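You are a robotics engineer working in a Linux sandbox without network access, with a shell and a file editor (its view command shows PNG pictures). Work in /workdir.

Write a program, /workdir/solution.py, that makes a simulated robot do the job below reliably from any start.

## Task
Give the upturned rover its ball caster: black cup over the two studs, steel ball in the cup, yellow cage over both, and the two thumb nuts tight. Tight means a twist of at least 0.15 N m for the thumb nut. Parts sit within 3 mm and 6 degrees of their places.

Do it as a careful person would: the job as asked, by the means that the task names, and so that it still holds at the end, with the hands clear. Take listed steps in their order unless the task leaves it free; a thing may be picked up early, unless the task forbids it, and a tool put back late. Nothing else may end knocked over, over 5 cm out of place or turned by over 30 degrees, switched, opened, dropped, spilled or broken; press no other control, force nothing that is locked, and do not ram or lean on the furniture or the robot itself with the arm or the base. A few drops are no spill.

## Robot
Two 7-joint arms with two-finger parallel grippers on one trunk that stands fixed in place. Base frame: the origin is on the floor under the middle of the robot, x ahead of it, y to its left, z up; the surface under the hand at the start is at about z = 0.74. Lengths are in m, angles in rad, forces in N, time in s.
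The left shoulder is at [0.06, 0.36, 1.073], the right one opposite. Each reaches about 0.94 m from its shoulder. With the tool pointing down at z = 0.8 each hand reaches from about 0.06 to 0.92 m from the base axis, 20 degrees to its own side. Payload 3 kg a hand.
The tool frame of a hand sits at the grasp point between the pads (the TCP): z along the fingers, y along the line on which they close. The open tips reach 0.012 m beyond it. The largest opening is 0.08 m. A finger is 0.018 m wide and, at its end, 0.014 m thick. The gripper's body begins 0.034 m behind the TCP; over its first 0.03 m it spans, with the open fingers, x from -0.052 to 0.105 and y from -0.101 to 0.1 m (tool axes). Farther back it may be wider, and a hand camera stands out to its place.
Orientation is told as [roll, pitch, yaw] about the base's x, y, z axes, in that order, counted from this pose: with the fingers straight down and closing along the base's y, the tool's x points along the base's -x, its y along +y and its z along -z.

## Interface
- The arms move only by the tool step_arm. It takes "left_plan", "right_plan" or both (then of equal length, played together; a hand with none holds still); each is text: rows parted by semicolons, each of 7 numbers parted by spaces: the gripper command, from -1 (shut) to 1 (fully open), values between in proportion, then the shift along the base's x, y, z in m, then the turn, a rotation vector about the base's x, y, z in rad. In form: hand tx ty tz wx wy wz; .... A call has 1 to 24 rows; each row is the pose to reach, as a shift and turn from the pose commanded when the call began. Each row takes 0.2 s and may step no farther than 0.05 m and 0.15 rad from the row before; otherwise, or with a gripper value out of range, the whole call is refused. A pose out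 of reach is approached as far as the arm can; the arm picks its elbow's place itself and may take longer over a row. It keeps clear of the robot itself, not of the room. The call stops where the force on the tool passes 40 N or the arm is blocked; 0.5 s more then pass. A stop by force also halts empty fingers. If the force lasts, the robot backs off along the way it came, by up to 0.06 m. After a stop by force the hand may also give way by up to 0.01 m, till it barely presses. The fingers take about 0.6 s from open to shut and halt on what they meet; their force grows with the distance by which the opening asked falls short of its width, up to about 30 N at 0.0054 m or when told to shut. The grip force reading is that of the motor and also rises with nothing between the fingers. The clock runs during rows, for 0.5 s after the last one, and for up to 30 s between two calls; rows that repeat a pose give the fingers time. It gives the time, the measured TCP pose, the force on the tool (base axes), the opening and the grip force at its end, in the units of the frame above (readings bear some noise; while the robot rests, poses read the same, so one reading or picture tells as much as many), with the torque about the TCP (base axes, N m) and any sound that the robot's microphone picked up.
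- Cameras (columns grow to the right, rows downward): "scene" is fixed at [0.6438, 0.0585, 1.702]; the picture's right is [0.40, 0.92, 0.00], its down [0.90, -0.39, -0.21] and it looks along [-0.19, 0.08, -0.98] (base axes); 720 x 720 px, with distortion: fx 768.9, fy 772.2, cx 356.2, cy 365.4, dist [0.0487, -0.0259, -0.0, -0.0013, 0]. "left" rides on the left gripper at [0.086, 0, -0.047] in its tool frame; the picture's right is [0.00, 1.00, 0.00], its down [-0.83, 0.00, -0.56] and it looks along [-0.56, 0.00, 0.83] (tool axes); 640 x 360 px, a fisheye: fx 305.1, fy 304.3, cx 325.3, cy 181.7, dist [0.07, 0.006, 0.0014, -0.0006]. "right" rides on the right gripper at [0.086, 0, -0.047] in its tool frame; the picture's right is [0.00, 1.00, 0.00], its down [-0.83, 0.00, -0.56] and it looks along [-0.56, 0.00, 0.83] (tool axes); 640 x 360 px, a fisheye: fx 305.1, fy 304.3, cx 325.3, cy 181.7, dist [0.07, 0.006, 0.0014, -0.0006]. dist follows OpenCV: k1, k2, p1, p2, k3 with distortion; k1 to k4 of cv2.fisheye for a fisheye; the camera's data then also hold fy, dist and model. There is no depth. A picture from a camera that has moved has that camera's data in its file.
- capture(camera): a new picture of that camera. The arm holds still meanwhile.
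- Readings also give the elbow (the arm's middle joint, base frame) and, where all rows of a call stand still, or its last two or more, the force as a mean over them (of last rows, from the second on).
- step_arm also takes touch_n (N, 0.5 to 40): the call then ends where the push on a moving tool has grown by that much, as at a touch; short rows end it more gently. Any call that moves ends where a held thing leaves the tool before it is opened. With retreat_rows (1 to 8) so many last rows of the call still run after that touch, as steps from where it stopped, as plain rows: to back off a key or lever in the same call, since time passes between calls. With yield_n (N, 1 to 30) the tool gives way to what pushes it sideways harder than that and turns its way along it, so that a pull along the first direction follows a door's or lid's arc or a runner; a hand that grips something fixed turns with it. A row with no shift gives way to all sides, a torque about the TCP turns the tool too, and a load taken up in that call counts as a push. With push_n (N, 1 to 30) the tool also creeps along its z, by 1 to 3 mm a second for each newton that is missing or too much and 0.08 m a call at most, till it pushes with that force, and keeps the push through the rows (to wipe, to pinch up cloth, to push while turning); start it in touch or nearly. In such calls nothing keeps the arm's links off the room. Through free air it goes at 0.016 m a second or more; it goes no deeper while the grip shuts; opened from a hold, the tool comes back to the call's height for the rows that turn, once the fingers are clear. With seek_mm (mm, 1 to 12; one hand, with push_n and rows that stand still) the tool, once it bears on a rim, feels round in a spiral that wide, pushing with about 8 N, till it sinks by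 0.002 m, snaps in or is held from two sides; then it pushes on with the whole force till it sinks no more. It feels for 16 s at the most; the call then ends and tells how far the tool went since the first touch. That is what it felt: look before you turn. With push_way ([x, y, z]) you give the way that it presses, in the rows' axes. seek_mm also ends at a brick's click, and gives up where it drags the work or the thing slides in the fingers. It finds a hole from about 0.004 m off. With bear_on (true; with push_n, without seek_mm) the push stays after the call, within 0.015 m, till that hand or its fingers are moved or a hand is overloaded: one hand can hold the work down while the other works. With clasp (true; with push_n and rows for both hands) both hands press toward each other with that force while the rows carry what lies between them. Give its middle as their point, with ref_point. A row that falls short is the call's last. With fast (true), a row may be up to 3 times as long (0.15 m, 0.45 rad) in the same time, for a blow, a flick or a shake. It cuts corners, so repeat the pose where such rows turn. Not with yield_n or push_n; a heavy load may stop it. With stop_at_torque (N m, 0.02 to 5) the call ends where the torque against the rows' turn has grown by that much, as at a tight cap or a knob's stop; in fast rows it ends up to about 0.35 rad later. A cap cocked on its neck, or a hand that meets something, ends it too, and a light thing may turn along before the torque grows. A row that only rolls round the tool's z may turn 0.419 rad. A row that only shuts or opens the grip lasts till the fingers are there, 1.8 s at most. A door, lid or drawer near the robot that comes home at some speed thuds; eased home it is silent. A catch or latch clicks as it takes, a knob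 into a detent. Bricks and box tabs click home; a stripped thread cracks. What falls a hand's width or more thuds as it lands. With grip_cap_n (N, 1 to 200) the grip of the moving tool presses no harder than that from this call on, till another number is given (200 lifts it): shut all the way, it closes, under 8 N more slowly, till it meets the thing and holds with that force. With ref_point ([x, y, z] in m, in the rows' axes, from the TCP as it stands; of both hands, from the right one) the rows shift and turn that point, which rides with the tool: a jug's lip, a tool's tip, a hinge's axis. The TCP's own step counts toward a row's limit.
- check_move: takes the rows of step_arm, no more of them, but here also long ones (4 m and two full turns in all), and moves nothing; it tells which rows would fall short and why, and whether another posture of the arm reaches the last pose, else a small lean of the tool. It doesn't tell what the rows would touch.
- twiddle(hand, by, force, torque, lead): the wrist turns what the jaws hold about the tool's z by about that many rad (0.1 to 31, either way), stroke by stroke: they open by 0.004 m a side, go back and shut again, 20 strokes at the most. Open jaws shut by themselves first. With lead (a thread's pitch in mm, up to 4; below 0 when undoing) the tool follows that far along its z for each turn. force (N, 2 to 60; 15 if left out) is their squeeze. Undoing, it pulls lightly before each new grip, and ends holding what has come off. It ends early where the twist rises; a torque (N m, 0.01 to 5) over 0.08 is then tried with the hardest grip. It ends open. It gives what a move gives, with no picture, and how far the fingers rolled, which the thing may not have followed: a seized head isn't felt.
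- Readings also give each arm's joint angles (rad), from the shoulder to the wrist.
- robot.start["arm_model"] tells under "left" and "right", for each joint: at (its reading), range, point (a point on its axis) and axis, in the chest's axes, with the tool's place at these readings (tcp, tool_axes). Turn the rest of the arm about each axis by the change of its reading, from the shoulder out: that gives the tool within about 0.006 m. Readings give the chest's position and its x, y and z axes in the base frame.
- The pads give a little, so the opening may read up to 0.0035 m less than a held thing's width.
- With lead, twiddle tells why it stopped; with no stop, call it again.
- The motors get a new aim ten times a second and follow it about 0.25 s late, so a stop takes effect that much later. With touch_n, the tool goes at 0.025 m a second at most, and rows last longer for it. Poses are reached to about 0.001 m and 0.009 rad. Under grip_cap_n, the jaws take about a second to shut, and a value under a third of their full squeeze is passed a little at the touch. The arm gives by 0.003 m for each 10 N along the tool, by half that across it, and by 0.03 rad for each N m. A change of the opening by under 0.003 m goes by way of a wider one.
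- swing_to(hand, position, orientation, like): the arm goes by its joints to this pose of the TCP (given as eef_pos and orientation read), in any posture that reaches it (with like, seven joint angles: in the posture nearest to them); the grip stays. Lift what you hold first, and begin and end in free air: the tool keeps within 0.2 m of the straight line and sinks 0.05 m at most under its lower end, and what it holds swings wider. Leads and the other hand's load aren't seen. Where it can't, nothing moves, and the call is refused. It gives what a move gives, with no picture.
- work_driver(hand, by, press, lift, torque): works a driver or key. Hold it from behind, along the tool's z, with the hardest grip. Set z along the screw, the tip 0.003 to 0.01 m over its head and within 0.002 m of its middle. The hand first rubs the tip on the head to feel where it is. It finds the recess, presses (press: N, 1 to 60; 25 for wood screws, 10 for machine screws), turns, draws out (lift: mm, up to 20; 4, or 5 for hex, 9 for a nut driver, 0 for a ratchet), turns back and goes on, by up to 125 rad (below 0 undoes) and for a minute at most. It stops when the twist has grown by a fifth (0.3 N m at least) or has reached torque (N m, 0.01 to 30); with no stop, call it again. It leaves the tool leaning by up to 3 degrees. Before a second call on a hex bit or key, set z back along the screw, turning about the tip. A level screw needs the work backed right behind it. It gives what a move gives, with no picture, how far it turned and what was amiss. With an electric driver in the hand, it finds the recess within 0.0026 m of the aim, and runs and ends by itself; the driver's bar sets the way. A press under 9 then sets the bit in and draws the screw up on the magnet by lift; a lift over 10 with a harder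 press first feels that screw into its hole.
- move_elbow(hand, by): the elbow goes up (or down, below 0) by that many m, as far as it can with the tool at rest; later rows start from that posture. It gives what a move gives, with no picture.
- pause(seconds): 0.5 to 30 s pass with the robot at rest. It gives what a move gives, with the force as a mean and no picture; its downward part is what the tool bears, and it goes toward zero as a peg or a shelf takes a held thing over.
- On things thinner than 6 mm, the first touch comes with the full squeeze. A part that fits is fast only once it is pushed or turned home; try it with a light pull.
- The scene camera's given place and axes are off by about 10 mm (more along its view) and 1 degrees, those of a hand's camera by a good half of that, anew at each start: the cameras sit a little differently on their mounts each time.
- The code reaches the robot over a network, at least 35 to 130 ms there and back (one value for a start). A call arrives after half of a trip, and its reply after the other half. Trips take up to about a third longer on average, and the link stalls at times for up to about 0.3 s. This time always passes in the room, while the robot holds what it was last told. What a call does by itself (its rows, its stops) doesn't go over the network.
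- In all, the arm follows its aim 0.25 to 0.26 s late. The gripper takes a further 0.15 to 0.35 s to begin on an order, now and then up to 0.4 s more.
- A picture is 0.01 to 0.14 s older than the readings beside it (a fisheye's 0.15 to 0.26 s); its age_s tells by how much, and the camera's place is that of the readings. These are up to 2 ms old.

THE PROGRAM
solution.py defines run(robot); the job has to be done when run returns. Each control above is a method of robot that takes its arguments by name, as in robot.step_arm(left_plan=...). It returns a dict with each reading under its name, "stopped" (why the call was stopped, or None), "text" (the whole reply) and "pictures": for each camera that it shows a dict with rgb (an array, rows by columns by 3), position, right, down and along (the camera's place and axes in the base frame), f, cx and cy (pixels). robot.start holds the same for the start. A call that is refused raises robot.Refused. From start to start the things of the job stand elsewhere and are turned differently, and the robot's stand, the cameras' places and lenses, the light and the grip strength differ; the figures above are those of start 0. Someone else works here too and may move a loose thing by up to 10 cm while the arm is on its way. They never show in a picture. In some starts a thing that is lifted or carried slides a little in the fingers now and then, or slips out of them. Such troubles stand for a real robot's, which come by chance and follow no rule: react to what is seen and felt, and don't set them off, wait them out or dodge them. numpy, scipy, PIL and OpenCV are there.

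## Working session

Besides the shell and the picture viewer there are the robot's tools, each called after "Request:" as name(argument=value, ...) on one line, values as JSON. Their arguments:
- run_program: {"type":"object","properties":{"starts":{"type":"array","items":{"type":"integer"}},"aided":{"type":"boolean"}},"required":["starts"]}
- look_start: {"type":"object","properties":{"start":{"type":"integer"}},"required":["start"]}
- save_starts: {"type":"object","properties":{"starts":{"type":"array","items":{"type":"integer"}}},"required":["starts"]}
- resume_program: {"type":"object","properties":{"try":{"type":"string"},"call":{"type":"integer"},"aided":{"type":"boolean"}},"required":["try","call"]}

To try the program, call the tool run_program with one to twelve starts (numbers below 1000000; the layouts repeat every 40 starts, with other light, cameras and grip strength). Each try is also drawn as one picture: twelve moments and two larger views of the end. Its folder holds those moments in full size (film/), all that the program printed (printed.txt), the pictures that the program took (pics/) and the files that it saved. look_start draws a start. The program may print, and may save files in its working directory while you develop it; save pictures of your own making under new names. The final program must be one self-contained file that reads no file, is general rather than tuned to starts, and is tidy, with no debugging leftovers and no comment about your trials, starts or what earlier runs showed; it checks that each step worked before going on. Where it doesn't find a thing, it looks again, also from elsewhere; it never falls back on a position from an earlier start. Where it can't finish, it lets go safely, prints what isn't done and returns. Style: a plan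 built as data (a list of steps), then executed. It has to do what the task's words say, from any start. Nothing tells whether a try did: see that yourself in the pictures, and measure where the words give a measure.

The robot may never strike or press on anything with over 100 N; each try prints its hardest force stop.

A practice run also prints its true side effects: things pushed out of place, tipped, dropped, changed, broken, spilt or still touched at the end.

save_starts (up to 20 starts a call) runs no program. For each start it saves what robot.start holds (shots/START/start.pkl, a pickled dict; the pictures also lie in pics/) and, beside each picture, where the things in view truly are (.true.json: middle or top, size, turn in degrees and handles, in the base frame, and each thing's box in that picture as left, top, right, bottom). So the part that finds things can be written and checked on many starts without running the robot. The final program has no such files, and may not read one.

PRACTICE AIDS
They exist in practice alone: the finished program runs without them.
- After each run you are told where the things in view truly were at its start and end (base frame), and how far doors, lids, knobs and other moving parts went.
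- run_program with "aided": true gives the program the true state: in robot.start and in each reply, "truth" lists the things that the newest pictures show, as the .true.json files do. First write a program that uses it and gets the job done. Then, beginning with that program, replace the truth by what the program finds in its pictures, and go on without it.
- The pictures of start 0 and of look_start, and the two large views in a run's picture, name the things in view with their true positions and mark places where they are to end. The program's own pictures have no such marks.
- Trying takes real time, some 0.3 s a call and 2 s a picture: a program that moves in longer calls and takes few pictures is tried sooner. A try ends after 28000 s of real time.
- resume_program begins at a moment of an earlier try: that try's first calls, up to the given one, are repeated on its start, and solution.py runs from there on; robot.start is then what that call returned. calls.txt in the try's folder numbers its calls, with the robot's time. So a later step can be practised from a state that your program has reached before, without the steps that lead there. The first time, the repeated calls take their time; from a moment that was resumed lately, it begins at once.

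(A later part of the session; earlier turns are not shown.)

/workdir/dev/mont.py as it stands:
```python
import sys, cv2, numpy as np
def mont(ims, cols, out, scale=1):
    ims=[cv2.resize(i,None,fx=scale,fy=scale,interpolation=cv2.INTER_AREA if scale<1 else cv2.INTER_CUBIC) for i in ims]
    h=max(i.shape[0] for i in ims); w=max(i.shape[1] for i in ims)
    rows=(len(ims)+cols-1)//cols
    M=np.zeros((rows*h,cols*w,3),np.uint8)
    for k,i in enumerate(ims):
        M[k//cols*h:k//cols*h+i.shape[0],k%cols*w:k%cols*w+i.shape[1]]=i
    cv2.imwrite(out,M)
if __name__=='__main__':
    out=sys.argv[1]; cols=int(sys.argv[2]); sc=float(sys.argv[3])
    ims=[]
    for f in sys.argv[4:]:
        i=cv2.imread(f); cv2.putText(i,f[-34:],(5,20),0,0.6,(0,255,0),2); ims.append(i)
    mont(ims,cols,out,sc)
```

View /workdir/dev/m2.png

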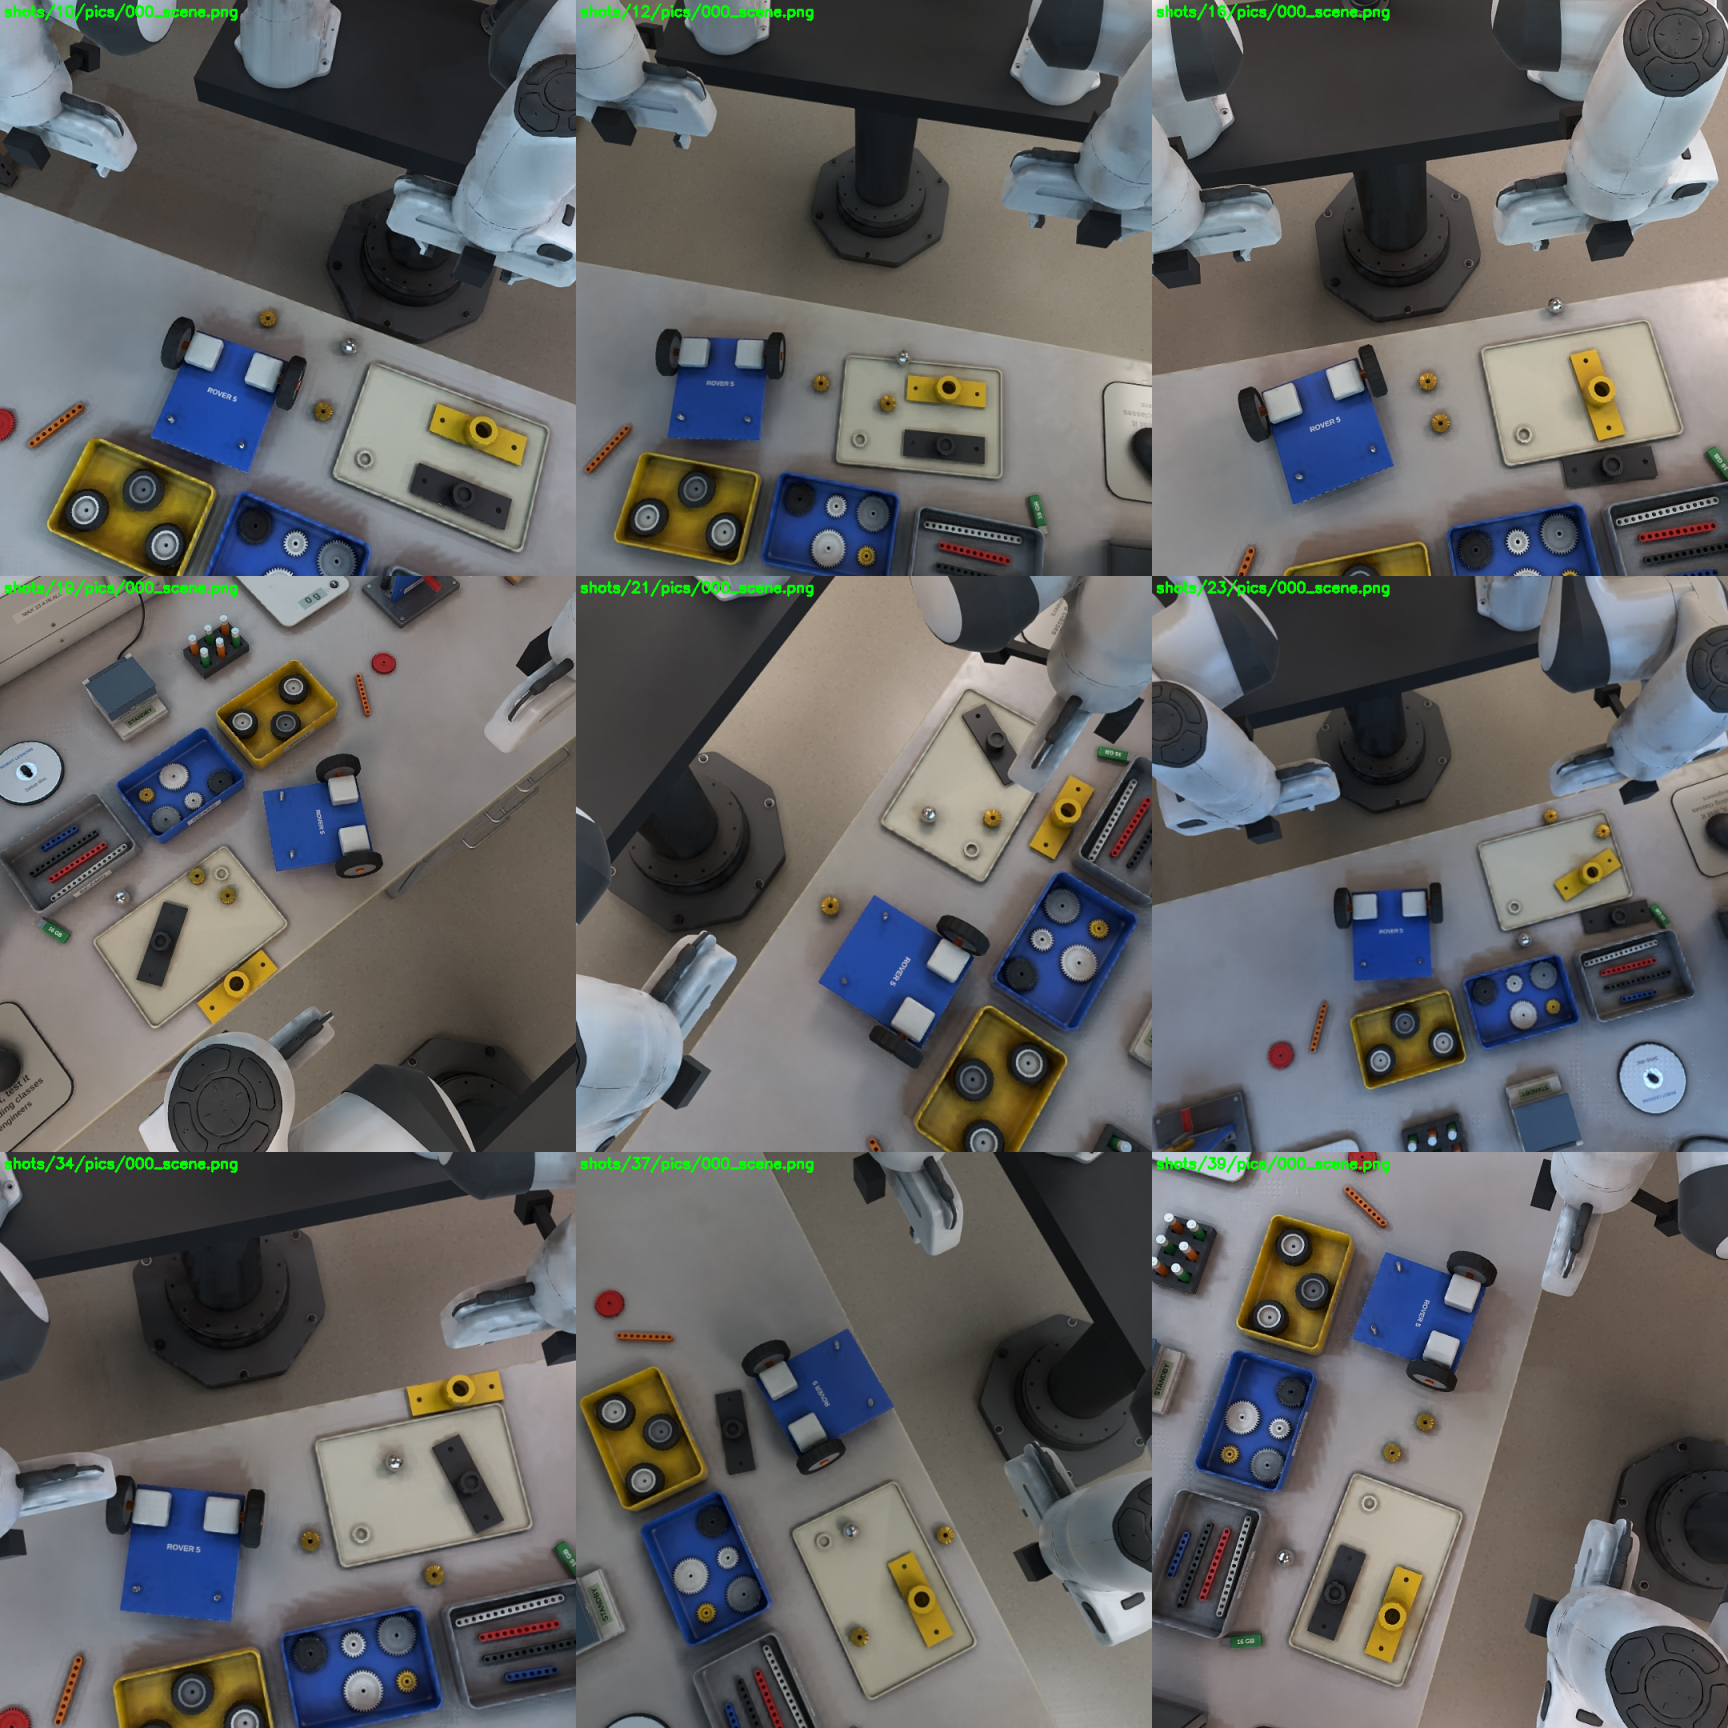

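Request:
look_start(start=37)

```text
t: 0.0
left_eef_pos: [0.5088, 0.2469, 1.0151]
left_orientation: [0.0, 0.0, 0.0]
left_force: [1.1, -0.4, 0.3]
left_wrist_torque: [-0.01, 0.02, 0.0]
left_grip_width: 0.0802
left_gripper_force: 0.0
left_joint angles: [0.138, -0.183, 0.108, 2.431, 0.024, 0.894, 0.227]
left_elbow: [0.0841, 0.3439, 1.4001]
right_eef_pos: [0.4807, -0.1802, 1.0548]
right_orientation: [0.0, 0.0, 0.0]
right_force: [-1.1, -0.4, 0.7]
right_wrist_torque: [-0.03, 0.01, 0.0]
right_grip_width: 0.0802
right_gripper_force: 0.1
right_joint angles: [0.265, -0.251, 0.133, 2.389, 0.04, 1.002, 0.374]
right_elbow: [0.0592, -0.3504, 1.3984]
chest position: [-0.0, -0.0, 1.073]
chest axes: [[1.0, -0.0002, 0.0], [0.0002, 1.0, 0.0], [0.0, 0.0, 1.0]]
pictures: runs/003_start37/pics/000_scene.png, runs/003_start37/pics/000_right.png, runs/003_start37/pics/000_left.png
```

View /workdir/runs/003_start37/pics/000_scene.png

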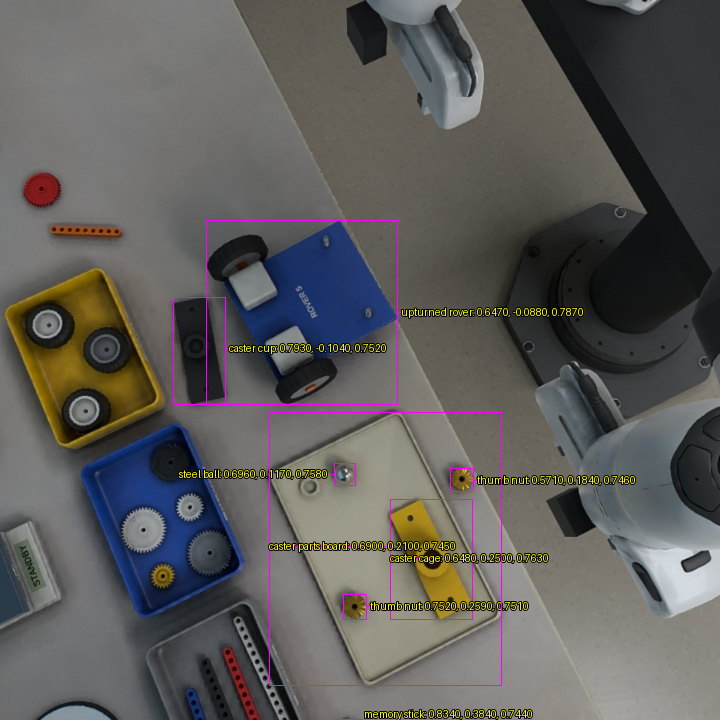

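```bash
cd /workdir; python3 - <<'E'
import json,glob,collections
N=collections.Counter()
K=set()
for f in glob.glob('shots/*/pics/*.true.json'):
    for t in json.load(open(f))['things']:
        N[t['name'],tuple(t['size']) if t['name'] not in('steel ball',) else 0]+=1; K|=set(t)
for k,v in sorted(N.items(),key=str):print(k,v)
print(K)
E
```

```text
Traceback (most recent call last):
  File "<stdin>", line 6, in <module>
KeyError: 'size'
```

```bash
cd /workdir; python3 - <<'E'
import json,glob,collections
N=collections.Counter()
K=set()
ex=None
for f in glob.glob('shots/*/pics/*.true.json'):
    for t in json.load(open(f))['things']:
        if 'size' not in t: ex=t; N[t['name'],None]+=1; continue
        N[t['name'],tuple(t['size']) if t['name'] not in('steel ball',) else 0]+=1; K|=set(t)
for k,v in sorted(N.items(),key=str):print(k,v)
print(K,ex)
E
python3 - <<'E'
import cv2
ims=[]
import sys; sys.path.insert(0,'/workdir/dev')
from mont import mont
import json
for s in [3,4,18,28,38,13]:
    im=cv2.imread(f'/workdir/shots/{s}/pics/000_scene.png')
    for t in json.load(open(f'/workdir/shots/{s}/pics/000_scene.true.json'))['things']:
        if t['name']=='upturned rover':
            b=t['box']; ims.append(im[max(0,b[1]):b[3],max(0,b[0]):b[2]])
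mont(ims,3,'/workdir/dev/m1.png',2.2)
E
```

```text
('beams tray', (0.19, 0.13, 0.04)) 24
('caster cage', (0.132, 0.042, 0.036)) 120
('caster cup', (0.132, 0.042, 0.024)) 120
('caster parts board', (0.27, 0.18, 0.01)) 120
('disc tray', None) 9
('eject button', None) 48
('eleven-hole beam', (0.109, 0.01, 0.01)) 39
('fifteen-hole beam', (0.149, 0.01, 0.01)) 48
('forty-tooth gear', (0.051, 0.051, 0.006)) 39
('gears tray', (0.19, 0.13, 0.04)) 15
('generator crank', None) 3
('hard mouse pad', (0.22, 0.19, 0.003)) 3
('main mouse main button', None) 6
('main mouse second button', None) 6
('main mouse wheel', None) 3
('main mouse', (0.062, 0.112, 0.036)) 15
('memory stick', (0.018, 0.008, 0.057)) 54
('model wheel', (0.056, 0.056, 0.022)) 81
('nine-hole beam', (0.089, 0.01, 0.01)) 66
('programming lead plug', (0.016, 0.008, 0.045)) 24
('steel ball', 0) 120
('thirteen-hole beam', (0.129, 0.01, 0.01)) 9
('thirty-six-tooth gear', (0.046, 0.046, 0.006)) 42
('thumb nut', (0.026, 0.025, 0.013)) 240
('tower power button', None) 6
('twenty-four-tooth gear', (0.031, 0.031, 0.006)) 30
('twenty-tooth gear', (0.026, 0.026, 0.006)) 6
('upturned rover', (0.196, 0.172, 0.095)) 120
('wheels tray', (0.19, 0.13, 0.04)) 33
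{'tilt', 'box', 'centre', 'name', 'yaw', 'size', 'foot_top_z'} {'name': 'eject button', 'centre': [0.741, 0.521, 1.014], 'handles': [[0.74, 0.521, 1.014]], 'moves': 'slides', 'axis': [1.0, 0.0, 0.0], 'now': -0.0, 'shut_open': [0.0, 0.002], 'box': [678, 298, 695, 313]}
```

View /workdir/dev/m1.png

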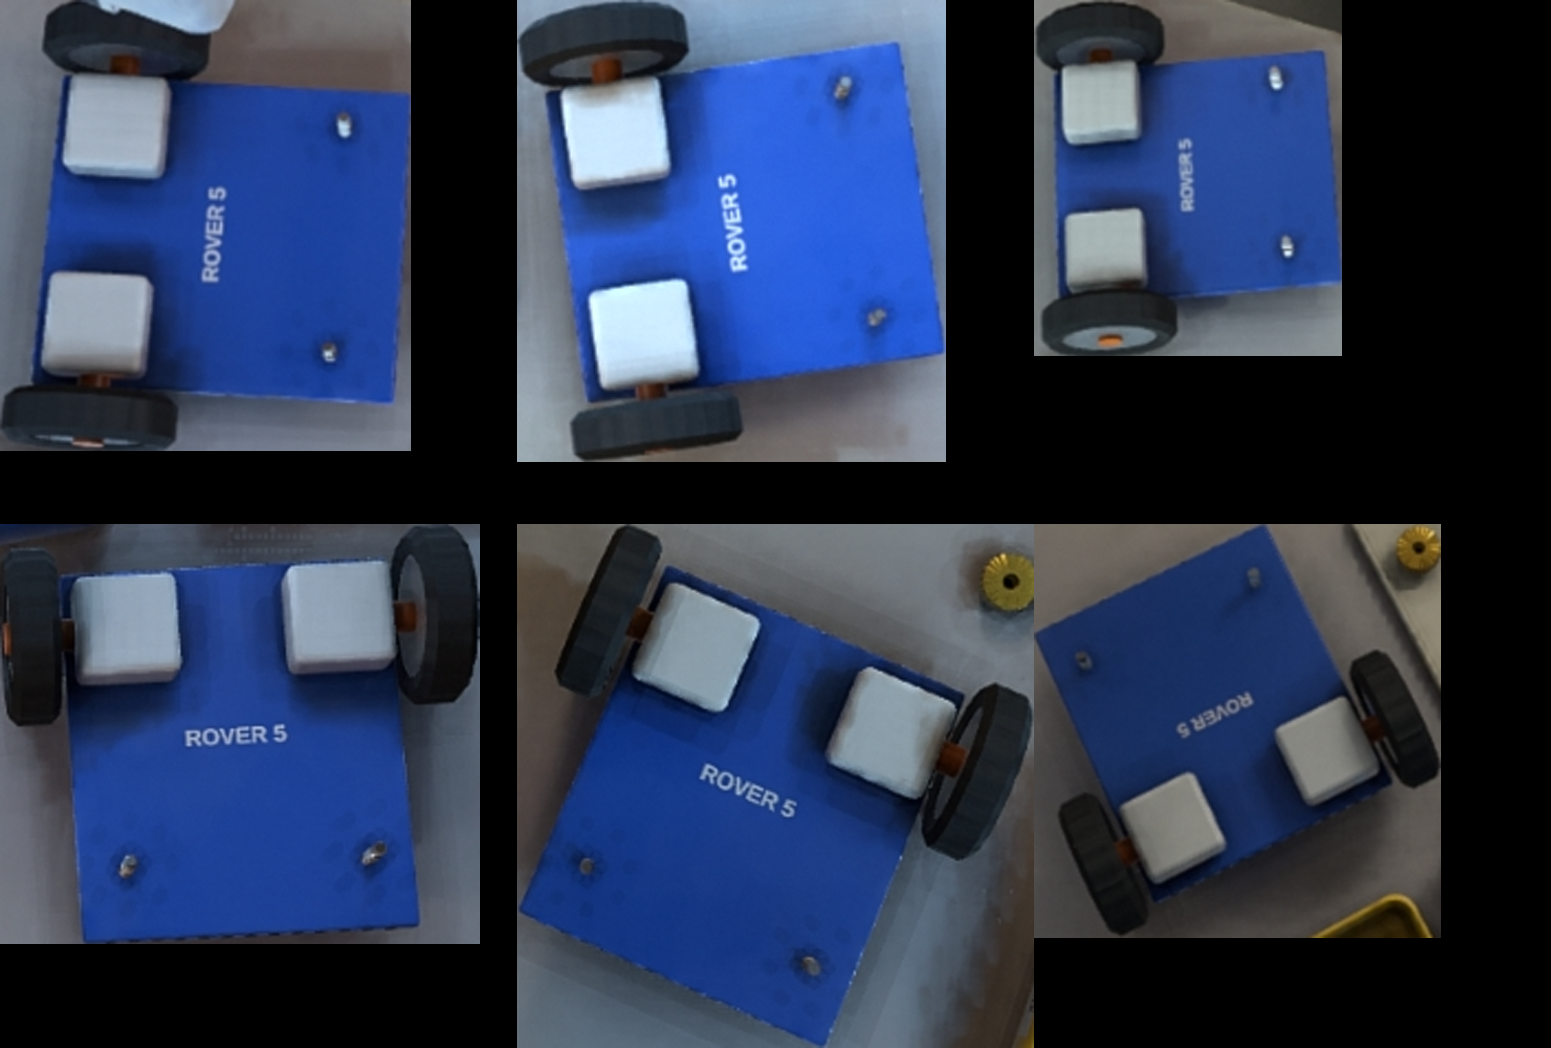

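```bash
cd /workdir; cat > dev/lib0.py <<'E'
import numpy as np, cv2, pickle, time
from scipy.spatial.transform import Rotation as Rot
R0=np.diag([-1.,1.,-1.])
def Rz(a): return Rot.from_rotvec([0,0,a]).as_matrix()
def Ry(a): return Rot.from_rotvec([0,a,0]).as_matrix()
def tool(yaw,pitch=0.): return Rz(yaw)@Ry(pitch)@R0
class Arm:
    def __init__(s,robot,h):
        s.r=robot; s.h=h; s.last=robot.start; s.g=1.; s.sync()
    def meas(s):
        return np.array(s.last[s.h+'_eef_pos']), Rot.from_euler('xyz',s.last[s.h+'_orientation']).as_matrix()@R0
    def sync(s): s.p,s.R=s.meas()
    def go(s,p=None,R=None,g=None,step=0.04,hold=0,**kw):
        p=s.p if p is None else np.array(p,float); R=s.R if R is None else R
        if g is not None: s.g=g
        while True:
            d=p-s.p; w=Rot.from_matrix(R@s.R.T).as_rotvec()
            n=max(1,int(np.ceil(max(np.linalg.norm(d)/step,np.linalg.norm(w)/0.14))))
            m=min(n,24-hold)
            rows=[[s.g,*(d*k/n),*(w*k/n)] for k in range(1,m+1)]
            if m==n: rows+= [rows[-1]]*hold
            s.last=s.r.step_arm(**{s.h+'_plan':';'.join(' '.join('%.5f'%v for v in r) for r in rows)},**kw)
            if s.last['stopped']:
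                print('stopped',s.last['stopped']); s.sync(); return s.last
            s.p=s.p+d*m/n; s.R=Rot.from_rotvec(w*m/n).as_matrix()@s.R
            if m==n: return s.last
def things(rep,name): return [t for t in rep['truth'] if t['name']==name]
E
cat dev/lib0.py > solution.py; cat >> solution.py <<'E'
def run(robot):
    L=Arm(robot,'left'); Rr=Arm(robot,'right')
    tr=robot.start['truth']
    if isinstance(tr,dict): print(tr.keys())
    print([m for m in dir(robot) if not m.startswith('_')])
    st=robot.start
    shots=[]
    def snap(tag):
        t=time.time()
        r=robot.capture(camera='left'); shots.append((tag,r['pictures']['left'],L.meas(),r.get('truth')))
        print(tag,L.last['t'],L.meas()[0]-L.p, L.last['left_orientation'], time.time()-t)
    r=Rr.go([0.45,-0.45,1.1]); print(r['text'], r['pictures'].keys())
    ro=things(st,'upturned rover')[0]; c=np.array(ro['centre']); a=np.radians(ro['yaw'])
    sm=c+Rz(a)@np.array([0,-0.055,0])
    for name,z in [('caster cup',0.80),('caster cage',0.81),('steel ball',0.80),('thumb nut',0.80)]:
        q=np.array(things(st,name)[0]['centre'])
        for dx,dz,yaw in [(0.04,0.06,0),(0,0.02,0),(0,0,0.9)]:
            L.go([*(q[:2]+(Rz(yaw)@[dx,0,0])[:2]),z+dz],tool(yaw),hold=1); snap(name)
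        L.go([*q[:2],0.9],tool(0))
    for dx,z,yaw in [(0.05,0.95,0),(0.03,0.88,0),(0.,0.86,0),(-0.04,0.86,0),(0,0.87,-0.8),(0,0.87,-1.5),(0,0.87,0.8)]:
        L.go([*(sm[:2]+(Rz(yaw)@[dx,0,0])[:2]),z],tool(yaw),hold=1); snap('rover')
    print(L.last['text'])
    pickle.dump(shots,open('shots.pkl','wb'))
E
```

```text
(no output)
```

Request:
run_program(starts=[0], aided=true)

```text
start 0: the program ran to its end; ended at 47 s after 43 calls; force stops 0; side effects: none; picture: runs/004_start0/film.png
truly, at the start (base frame, m): upturned rover middle [0.606, 0.011, 0.787], turned -80.0 degrees; caster cup middle [0.638, 0.35, 0.757], turned -90.0 degrees; steel ball middle [0.719, 0.167, 0.753], turned -4.0 degrees; caster cage middle [0.548, 0.35, 0.763], turned -90.0 degrees; thumb nut middle [0.483, 0.36, 0.746], turned -106.0 degrees; thumb nut middle [0.524, 0.154, 0.746], turned -86.0 degrees; caster parts board middle [0.59, 0.31, 0.745], turned -90.0 degrees; model wheel middle [0.794, -0.05, 0.755], turned -58.0 degrees; nine-hole beam middle [0.76, -0.21, 0.745], turned -28.0 degrees; wheels tray middle [0.82, -0.05, 0.76], turned -90.0 degrees; model wheel middle [0.846, -0.11, 0.755], turned -62.0 degrees
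truly, at the end (base frame, m): upturned rover middle [0.606, 0.011, 0.787], turned -80.0 degrees; caster cup middle [0.638, 0.35, 0.757], turned -90.0 degrees; steel ball middle [0.719, 0.167, 0.753], turned -4.0 degrees; caster cage middle [0.548, 0.35, 0.763], turned -90.0 degrees; thumb nut middle [0.483, 0.36, 0.746], turned -106.0 degrees; thumb nut middle [0.524, 0.154, 0.746], turned -86.0 degrees; model wheel middle [0.794, -0.05, 0.755], turned -58.0 degrees; thirty-six-tooth gear middle [0.78, 0.111, 0.747], turned -78.0 degrees; wheels tray middle [0.82, -0.05, 0.76], turned -90.0 degrees; twenty-four-tooth gear middle [0.78, 0.17, 0.747], turned -50.0 degrees; model wheel middle [0.846, 0.01, 0.755], turned -52.0 degrees; nine-hole beam middle [0.76, -0.21, 0.745], turned -28.0 degrees; gears tray middle [0.81, 0.17, 0.76], turned -90.0 degrees; caster parts board middle [0.59, 0.31, 0.745], turned -90.0 degrees; model wheel middle [0.846, -0.11, 0.755], turned -62.0 degrees; forty-tooth gear middle [0.78, 0.229, 0.747], turned -126.0 degrees
truly, parts that move: main mouse second button slides from 0 (shut) to 1 (open) mm: -0 at the start, -0 to -0 on the way, -0 at the end
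 -0.0001, -0.0001], [0.0001, 1.0, -0.0002], [0.0001, 0.0002, 1.0]] dict_keys([])
caster cup 5.1 [-0.0009  0.0011 -0.0008] [0.0, 0.002, 0.0] 1.6460604667663574
caster cup 6.3 [ 2.00000000e-04  1.00000000e-03 -1.11022302e-16] [0.0, 0.0, 0.0] 0.9111757278442383
caster cup 8.6 [-0.0002 -0.0002 -0.0003] [-0.002, -0.002, 0.899] 0.9883923530578613
caster cage 11.8 [-0.0001 -0.0009  0.0004] [0.0, -0.002, 0.0] 0.930931806564331
caster cage 13.1 [ 0.     -0.0004  0.0007] [0.0, 0.0, 0.0] 0.932919979095459
caster cage 15.3 [ 0.0002  0.0005 -0.0003] [-0.003, 0.0, 0.901] 0.9432134628295898
steel ball 19.6 [-0.0003 -0.0005 -0.0003] [0.004, 0.0, 0.002] 1.0190236568450928
steel ball 20.8 [ 1.e-04 -1.e-04 -1.e-04] [0.002, -0.002, 0.003] 0.8559844493865967
steel ball 23.1 [1.e-04 4.e-04 0.e+00] [0.0, 0.004, 0.901] 1.184892177581787
thumb nut 27.2 [8.e-04 4.e-04 1.e-04] [0.002, 0.0, 0.005] 0.925112247467041
thumb nut 28.4 [ 0.001   0.0007 -0.0003] [0.002, 0.0, 0.003] 1.1575086116790771
thumb nut 30.7 [ 0.0005  0.0004 -0.0005] [0.002, 0.003, 0.901] 0.9091863632202148
rover 35.4 [-0.00053557  0.00015065 -0.0007    ] [-0.002, 0.0, 0.002] 1.2820641994476318
rover 36.7 [0.00036443 0.00055065 0.0007    ] [-0.002, 0.0, 0.002] 0.9045252799987793
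rover 37.7 [ 0.00086443 -0.00024935  0.0006    ] [-0.002, 0.0, 0.002] 0.9549181461334229
rover 38.9 [-3.55735843e-05  1.50649772e-04  4.00000000e-04] [-0.003, 0.0, 0.002] 0.8837718963623047
rover 40.9 [-0.00033557 -0.00014935 -0.0002    ] [0.002, 0.004, -0.799] 1.2492244243621826
rover 42.7 [-0.00033557  0.00015065  0.        ] [-0.002, 0.001, -1.499] 0.8867292404174805
rover 46.9 [-3.55735843e-05  1.50649772e-04 -1.00000000e-04] [-0.004, 0.001, 0.801] 1.3105347156524658
t: 46.9
left_eef_pos: [0.5518, 0.0016, 0.8699]
left_orientation: [-0.004, 0.001, 0.801]
left_force: [-0.1, 0.7, 0.0]
left_wrist_torque: [-0.02, 0.02, -0.01]
left_grip_width: 0.0802
left_gripper_force: 0.1
left_joint angles: [0.73, 0.456, -0.103, 2.0, 0.075, 0.686, 1.379]
left_elbow: [0.2239, 0.2256, 1.3207]
right_eef_pos: [0.4501, -0.4497, 1.101]
right_orientation: [0.0, 0.0, 0.0]
right_force: [-0.1, -0.2, -1.0]
right_wrist_torque: [-0.02, 0.02, 0.01]
right_grip_width: 0.0803
right_gripper_force: 0.2
right_joint angles: [0.089, -0.496, -0.283, 2.47, -0.147, 1.155, -0.101]
right_elbow: [-0.0179, -0.3918, 1.3878]
left joints allow a turn about the tool's z of: [5.585, -1.222]
chest position: [-0.0, -0.0001, 1.073]
chest axes: [[1.0, 0.0, 0.0], [0.0, 1.0, 0.0], [0.0, 0.0, 1.0]]
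```

```bash
cd /workdir; ls runs/004_start0 runs/004_start0/pics | head -70; head -c 2500 runs/004_start0/printed.txt; head -5 runs/004_start0/calls.txt
```

```text
runs/004_start0:
calls.txt
film
film.png
pics
printed.txt
shots.pkl
solution.py

runs/004_start0/pics:
000_left.json
000_left.png
000_right.json
000_right.png
000_scene.json
000_scene.png
004_left.json
004_left.png
006_left.json
006_left.png
008_left.json
008_left.png
012_left.json
012_left.png
014_left.json
014_left.png
016_left.json
016_left.png
020_left.json
020_left.png
022_left.json
022_left.png
025_left.json
025_left.png
028_left.json
028_left.png
031_left.json
031_left.png
033_left.json
033_left.png
037_left.json
037_left.png
039_left.json
039_left.png
041_left.json
041_left.png
043_left.json
043_left.png
046_left.json
046_left.png
048_left.json
048_left.png
051_left.json
051_left.png
['Refused', 'start']
t: 2.6
left_eef_pos: [0.4349, 0.3627, 1.1108]
left_orientation: [0.0, 0.0, 0.0]
left_force: [0.1, 0.2, -0.4]
left_wrist_torque: [0.0, 0.02, 0.0]
left_grip_width: 0.0802
left_gripper_force: 0.1
left_joint angles: [0.019, -0.567, -0.023, 2.519, -0.012, 1.19, 0.005]
left_elbow: [-0.0384, 0.3639, 1.3844]
right_eef_pos: [0.4499, -0.4501, 1.101]
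right_orientation: [0.004, 0.0, 0.002]
right_force: [0.9, 0.3, 0.2]
right_wrist_torque: [0.01, 0.02, 0.0]
right_grip_width: 0.0803
right_gripper_force: 0.1
right_joint angles: [0.091, -0.497, -0.286, 2.471, -0.145, 1.154, -0.105]
right_elbow: [-0.0188, -0.3911, 1.3893]
right joints allow a turn about the tool's z of: [3.316, -4.363]
chest position: [0.0001, 0.0001, 1.073]
chest axes: [[1.0, -0.0001, -0.0001], [0.0001, 1.0, -0.0002], [0.0001, 0.0002, 1.0]] dict_keys([])
caster cup 5.1 [-0.0009  0.0011 -0.0008] [0.0, 0.002, 0.0] 1.6460604667663574
caster cup 6.3 [ 2.00000000e-04  1.00000000e-03 -1.11022302e-16] [0.0, 0.0, 0.0] 0.9111757278442383
caster cup 8.6 [-0.0002 -0.0002 -0.0003] [-0.002, -0.002, 0.899] 0.9883923530578613
caster cage 11.8 [-0.0001 -0.0009  0.0004] [0.0, -0.002, 0.0] 0.930931806564331
caster cage 13.1 [ 0.     -0.0004  0.0007] [0.0, 0.0, 0.0] 0.932919979095459
caster cage 15.3 [ 0.0002  0.0005 -0.0003] [-0.003, 0.0, 0.901] 0.9432134628295898
steel ball 19.6 [-0.0003 -0.0005 -0.0003] [0.004, 0.0, 0.002] 1.0190236568450928
steel ball 20.8 [ 1.e-04 -1.e-04 -1.e-04] [0.002, -0.002, 0.003] 0.8559844493865967
steel ball 23.1 [1.e-04 4.e-04 0.e+00] [0.0, 0.004, 0.901] 1.184892177581787
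thumb nut 27.2 [8.e-04 4.e-04 1.e-04] [0.002, 0.0, 0.005] 0.925112247467041
thumb nut 28.4 [ 0.001   0.0007 -0.0003] [0.002, 0.0, 0.003] 1.1575086116790771
thumb nut 30.7 [ 0.0005  0.0004 -0.0005] [0.002, 0.003, 0.901] 0.9091863632202148
rover 35.4 [-0.00053557  0.00015065 -0.0007    ] [-0.002, 0.0, 0.002] 1.2820641994476318
rover 36.7 [0.00036443 0.00055065 0.0007    ] [-0.002, 0.0, 0.002] 0.9045252799987793
rover 37.7 [ 0.00086443 -0.00024935  0.0006    ] [-0.002, 0.0, 0.002] 0.9549181461334229
rover 38.9 [-3.55735843e-05  1.50649772e-04  4.00000000e-04] [-0.003, 0.0, 0.002] 0.8837718963623047
rover 40.9 [-0.00033557 -0.00014935 -0.0002    ] [0.002, 0.004, -0.799] 1.2492244243621826
rover 42.7 [-0.00033557  0.00015065  0.        ] [-0.002, 0.001, -1.499] 0.8867292404174805
rover 46.9 [-3.55735843e-05  1.50649772e-04 -1.00000000e-04] [-0.004, 0.001, 0.801] 1.3105347156524658
t: 46.9
left_eef_pos: [0.5518,1 2.6 s step_arm
2 5.1 s step_arm
3 5.2 s capture
4 6.3 s step_arm
5 6.4 s capture
```

```bash
cd /workdir; P=runs/004_start0/pics; python3 dev/mont.py dev/m1.png 3 1 $P/0{04,06,08,12,14,16,20,22,25,28,31,33}_left.png;  python3 dev/mont.py dev/m2.png 3 1 $P/0{37,39,41,43,46,48,51}_left.png
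```

```text
(no output)
```

View /workdir/dev/m1.png

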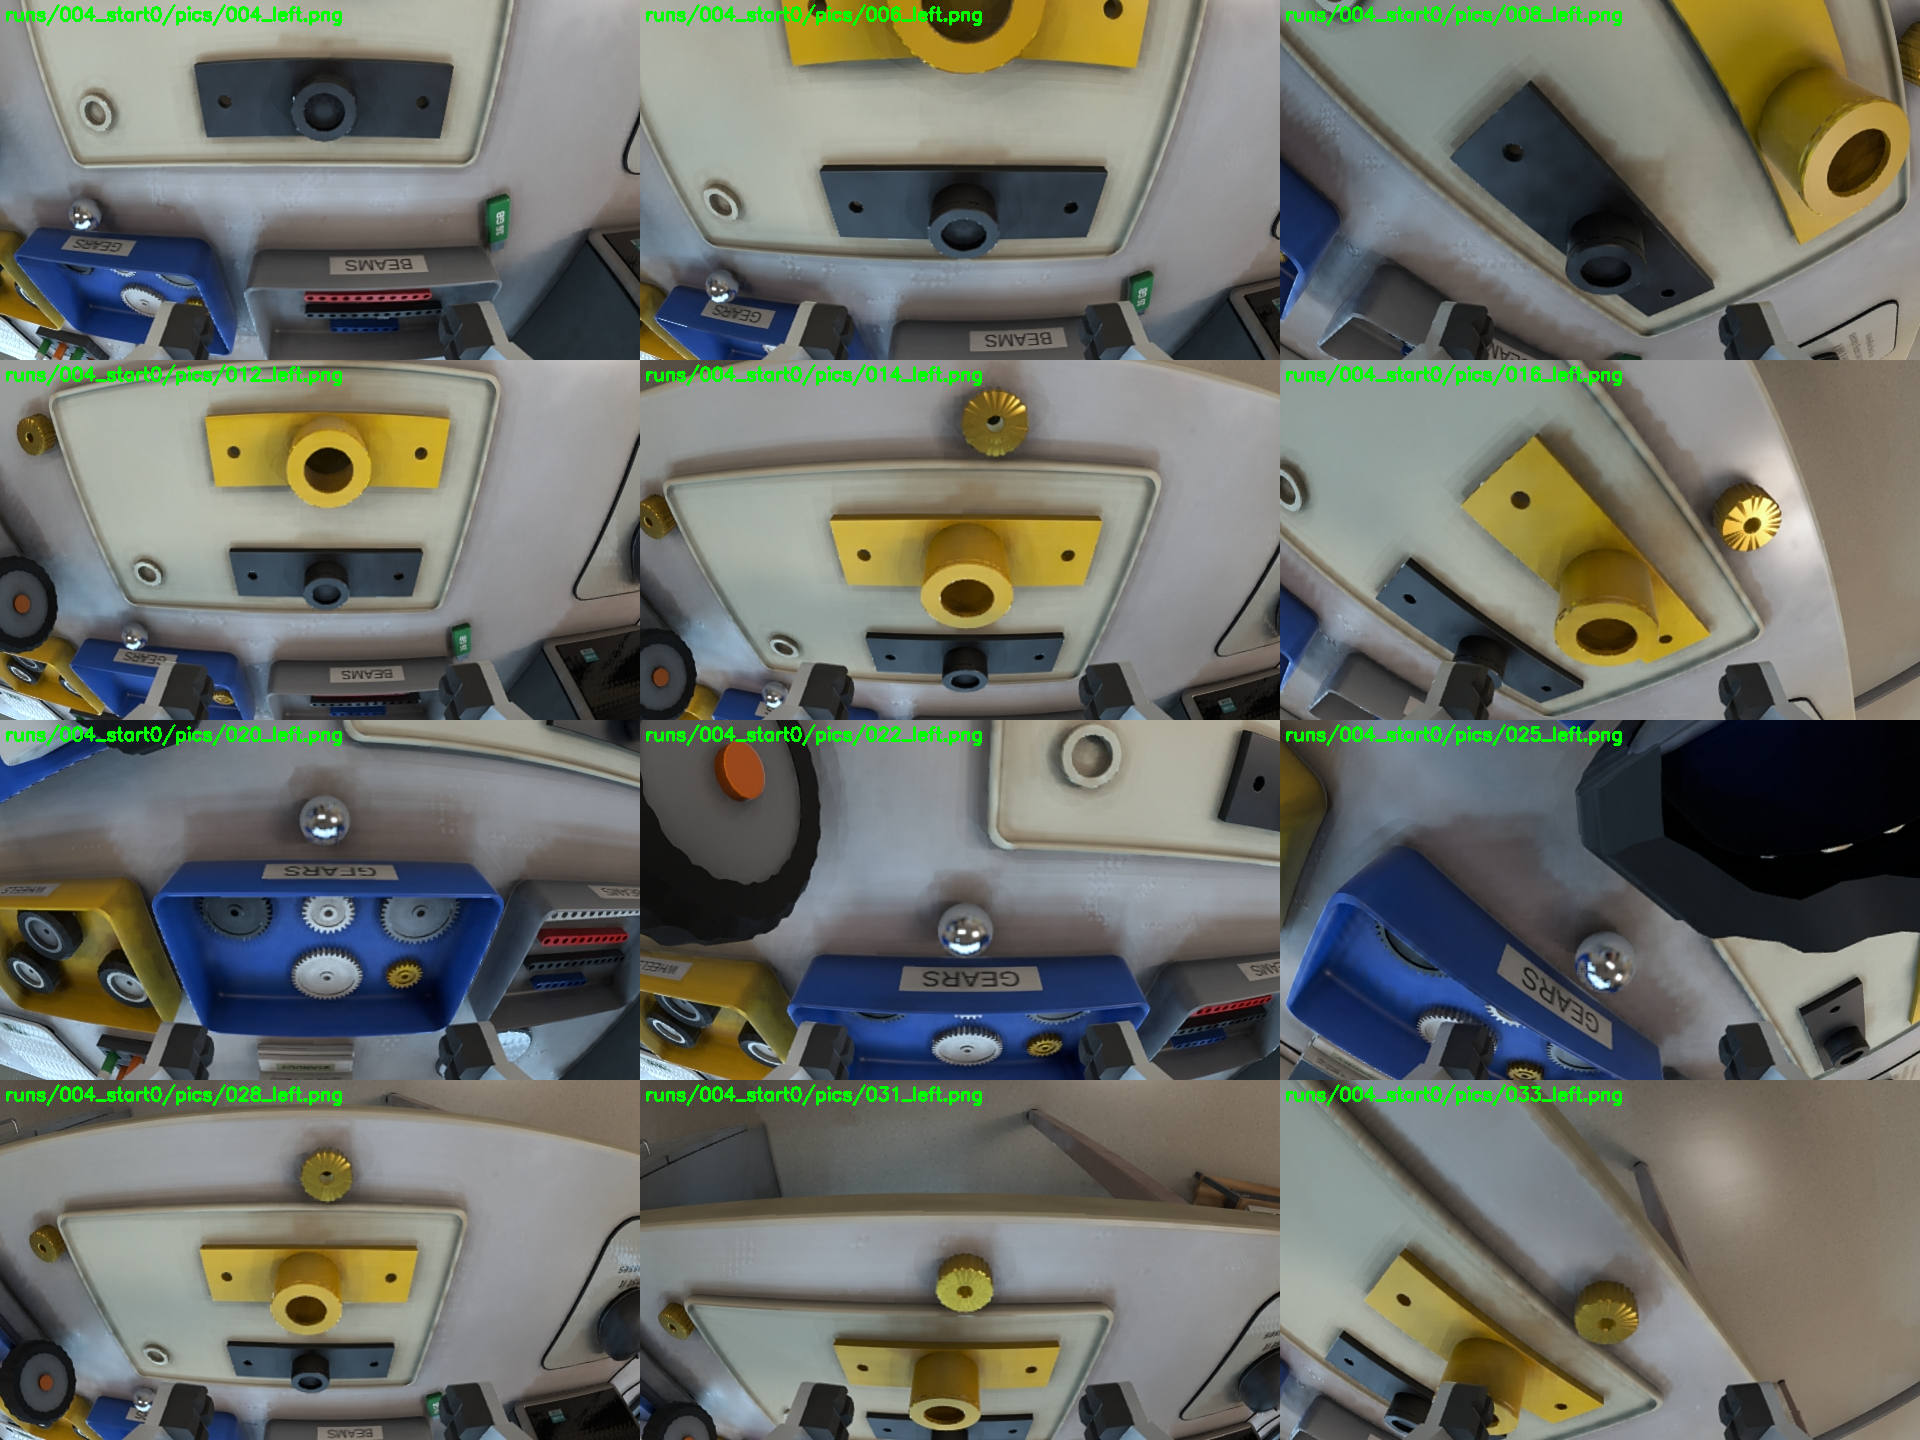

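View /workdir/dev/m2.png

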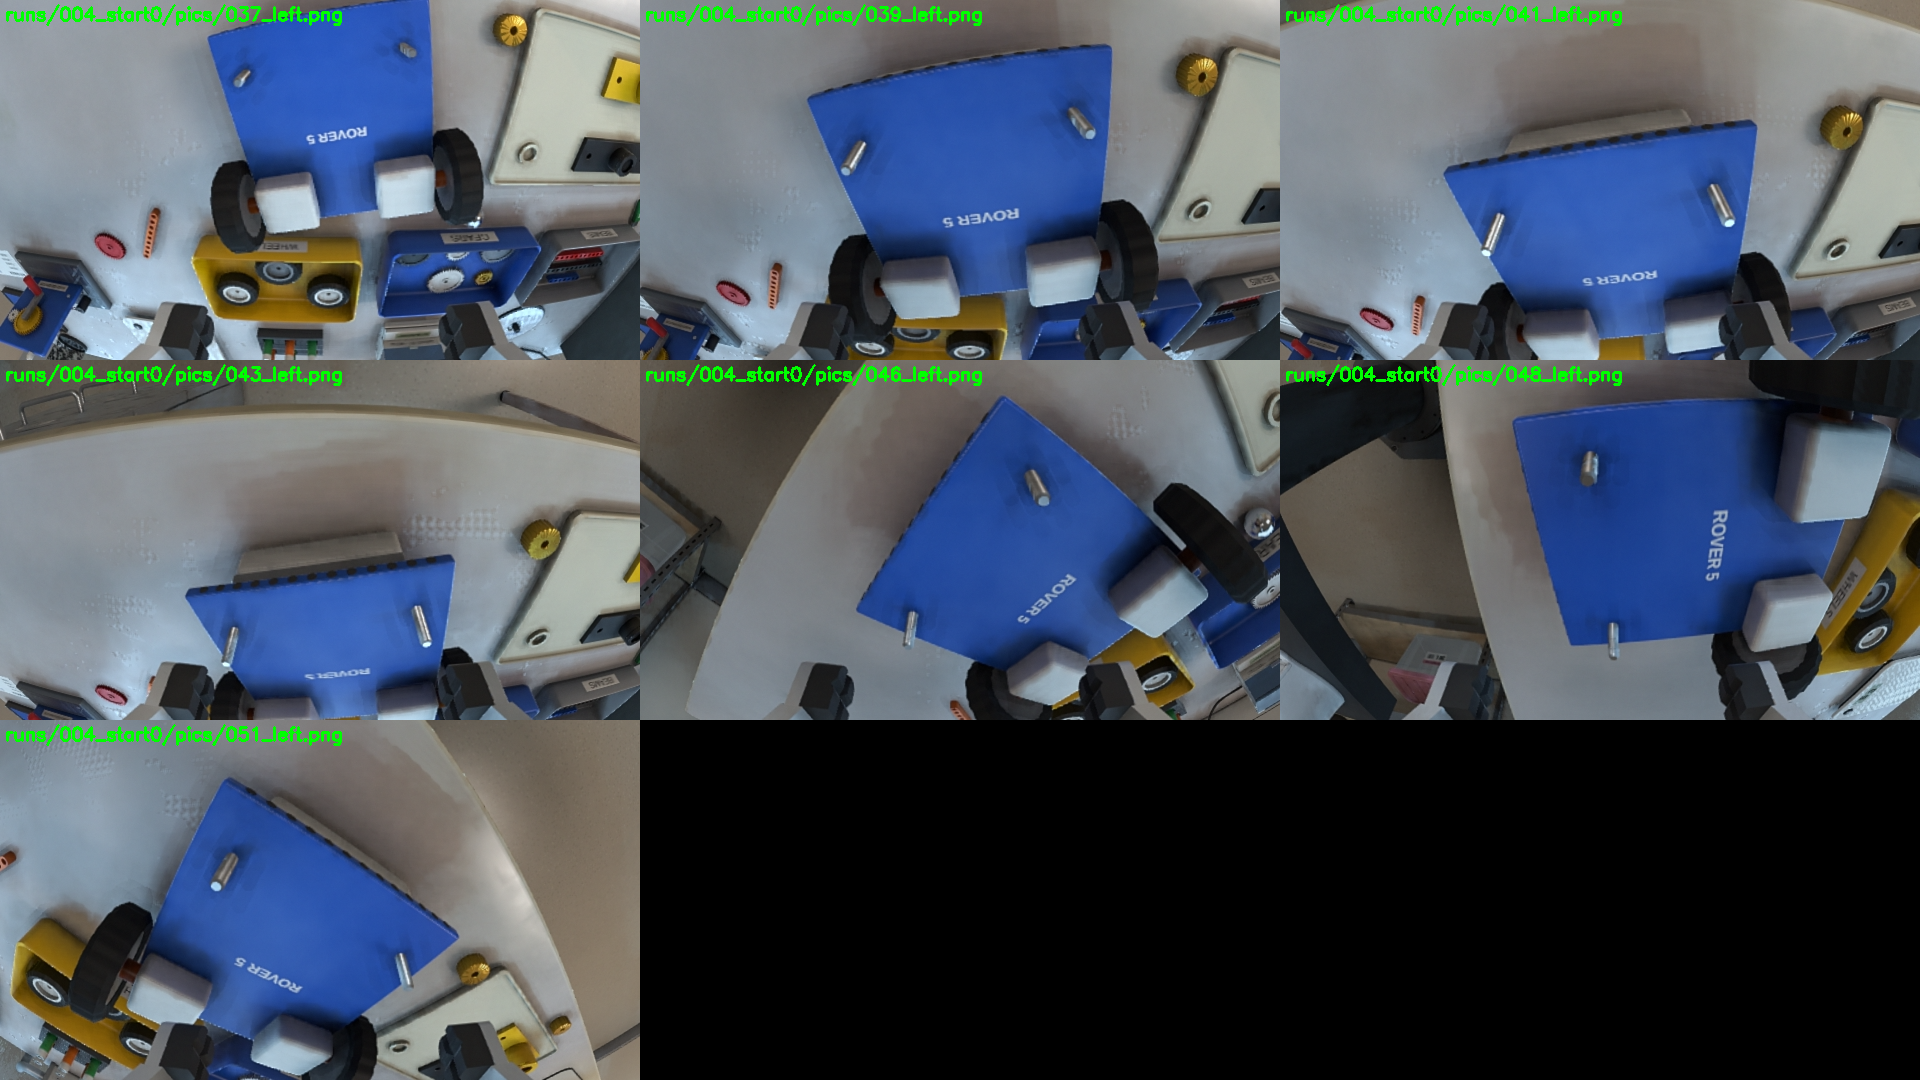

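```bash
cd /workdir; python3 - <<'E'
import pickle,numpy as np
from scipy.spatial.transform import Rotation as Rot
np.set_printoptions(precision=4,suppress=True,linewidth=200)
S=pickle.load(open('runs/004_start0/shots.pkl','rb'))
for tag,p,(t,R),tr in S:
    C=np.array([p['right'],p['down'],p['along']]).T
    print(tag,R.T@(p['position']-t),Rot.from_matrix(R.T@C).as_rotvec(),p['age_s'])
print(S[0][3][0])
for s in range(6):
    d=pickle.load(open(f'shots/{s}/start.pkl','rb'))
    for h in ['left','right']:
        p=d['pictures'][h]; print(s,h,p['position']-d[h+'_eef_pos'],p['along'],p['right'],p['f'],p['cx'],p['cy'],p['dist'])
E
```

```text
caster cup [ 0.0855 -0.0008 -0.0473] [-0.4676 -0.4682  1.52  ] 0.256
caster cup [ 0.0856 -0.0005 -0.0472] [-0.4675 -0.4684  1.5199] 0.238
caster cup [ 0.0856 -0.0005 -0.0479] [-0.467  -0.4665  1.5208] 0.235
caster cage [ 0.0855 -0.0003 -0.0475] [-0.4661 -0.4675  1.52  ] 0.254
caster cage [ 0.0852 -0.0002 -0.0474] [-0.467  -0.4686  1.5201] 0.246
caster cage [ 0.0861 -0.0006 -0.0473] [-0.4666 -0.4677  1.5203] 0.243
steel ball [ 0.0853 -0.0006 -0.0476] [-0.4671 -0.4683  1.5188] 0.256
steel ball [ 0.0856 -0.0005 -0.0475] [-0.468  -0.4676  1.5199] 0.239
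steel ball [ 0.0858 -0.0007 -0.0472] [-0.4674 -0.4678  1.5208] 0.226
thumb nut [ 0.0855 -0.0008 -0.0476] [-0.467  -0.4688  1.5202] 0.238
thumb nut [ 0.0853 -0.0003 -0.0474] [-0.4669 -0.4674  1.5191] 0.241
thumb nut [ 0.0861 -0.0005 -0.0472] [-0.4669 -0.4681  1.5207] 0.238
rover [ 0.0854 -0.0003 -0.0475] [-0.4672 -0.4676  1.5203] 0.23
rover [ 0.0854 -0.0003 -0.0472] [-0.4669 -0.468   1.5199] 0.256
rover [ 0.0851 -0.0001 -0.0473] [-0.4669 -0.4685  1.5199] 0.237
rover [ 0.0851 -0.0004 -0.0473] [-0.4675 -0.4676  1.5202] 0.243
rover [ 0.0854  0.0003 -0.0471] [-0.4671 -0.47    1.5208] 0.239
rover [ 0.0852  0.0002 -0.0474] [-0.4682 -0.4672  1.5202] 0.234
rover [ 0.0855 -0.0003 -0.0471] [-0.4674 -0.4658  1.5215] 0.25
{'name': 'upturned rover', 'centre': [0.606, 0.011, 0.787], 'size': [0.196, 0.172, 0.095], 'yaw': -80.0, 'tilt': 0, 'foot_top_z': [0.74, 0.835]}
0 left [-0.0854 -0.0005  0.0471] [ 0.562  -0.0006 -0.8271] [ 0.0005  1.     -0.0004] 305.1 325.3 181.7 [ 0.07    0.006   0.0014 -0.0006]
0 right [-0.0859  0.0007  0.0471] [ 0.562  -0.0007 -0.8271] [ 0.0006  1.     -0.0005] 305.1 325.3 181.7 [ 0.07    0.006   0.0014 -0.0006]
1 left [-0.0859  0.0007  0.0473] [ 0.5611 -0.0006 -0.8278] [ 0.0005  1.     -0.0004] 305.1 325.3 181.7 [ 0.07    0.006   0.0014 -0.0006]
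1 right [-0.0863 -0.001   0.0473] [ 0.5608 -0.0004 -0.828 ] [ 0.0005  1.     -0.0002] 305.1 325.3 181.7 [ 0.07    0.006   0.0014 -0.0006]
2 left [-0.0859  0.0005  0.0474] [ 0.5622  0.0004 -0.827 ] [-0.0012  1.     -0.0004] 305.1 325.3 181.7 [ 0.07    0.006   0.0014 -0.0006]
2 right [-0.0864 -0.0008  0.0474] [ 0.5622  0.0004 -0.827 ] [-0.0011  1.     -0.0003] 305.1 325.3 181.7 [ 0.07    0.006   0.0014 -0.0006]
3 left [-0.0849  0.0004  0.0474] [ 0.5627  0.0009 -0.8267] [-0.0016  1.      0.0001] 305.1 325.3 181.7 [ 0.07    0.006   0.0014 -0.0006]
3 right [-0.0865  0.0008  0.0473] [ 0.5629  0.0006 -0.8266] [-0.0013  1.     -0.    ] 305.1 325.3 181.7 [ 0.07    0.006   0.0014 -0.0006]
4 left [-0.0864  0.0002  0.0474] [ 0.5615 -0.0006 -0.8274] [ 0.0011  1.     -0.0001] 305.1 325.3 181.7 [ 0.07    0.006   0.0014 -0.0006]
4 right [-0.0854 -0.0008  0.0472] [ 0.5618 -0.0007 -0.8273] [ 0.001   1.     -0.0002] 305.1 325.3 181.7 [ 0.07    0.006   0.0014 -0.0006]
5 left [-0.0862 -0.0005  0.0475] [ 0.5627  0.0004 -0.8267] [0.001  1.     0.0011] 305.1 325.3 181.7 [ 0.07    0.006   0.0014 -0.0006]
5 right [-0.0849 -0.0001  0.0474] [ 0.5628  0.0003 -0.8265] [0.001 1.    0.001] 305.1 325.3 181.7 [ 0.07    0.006   0.0014 -0.0006]
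```

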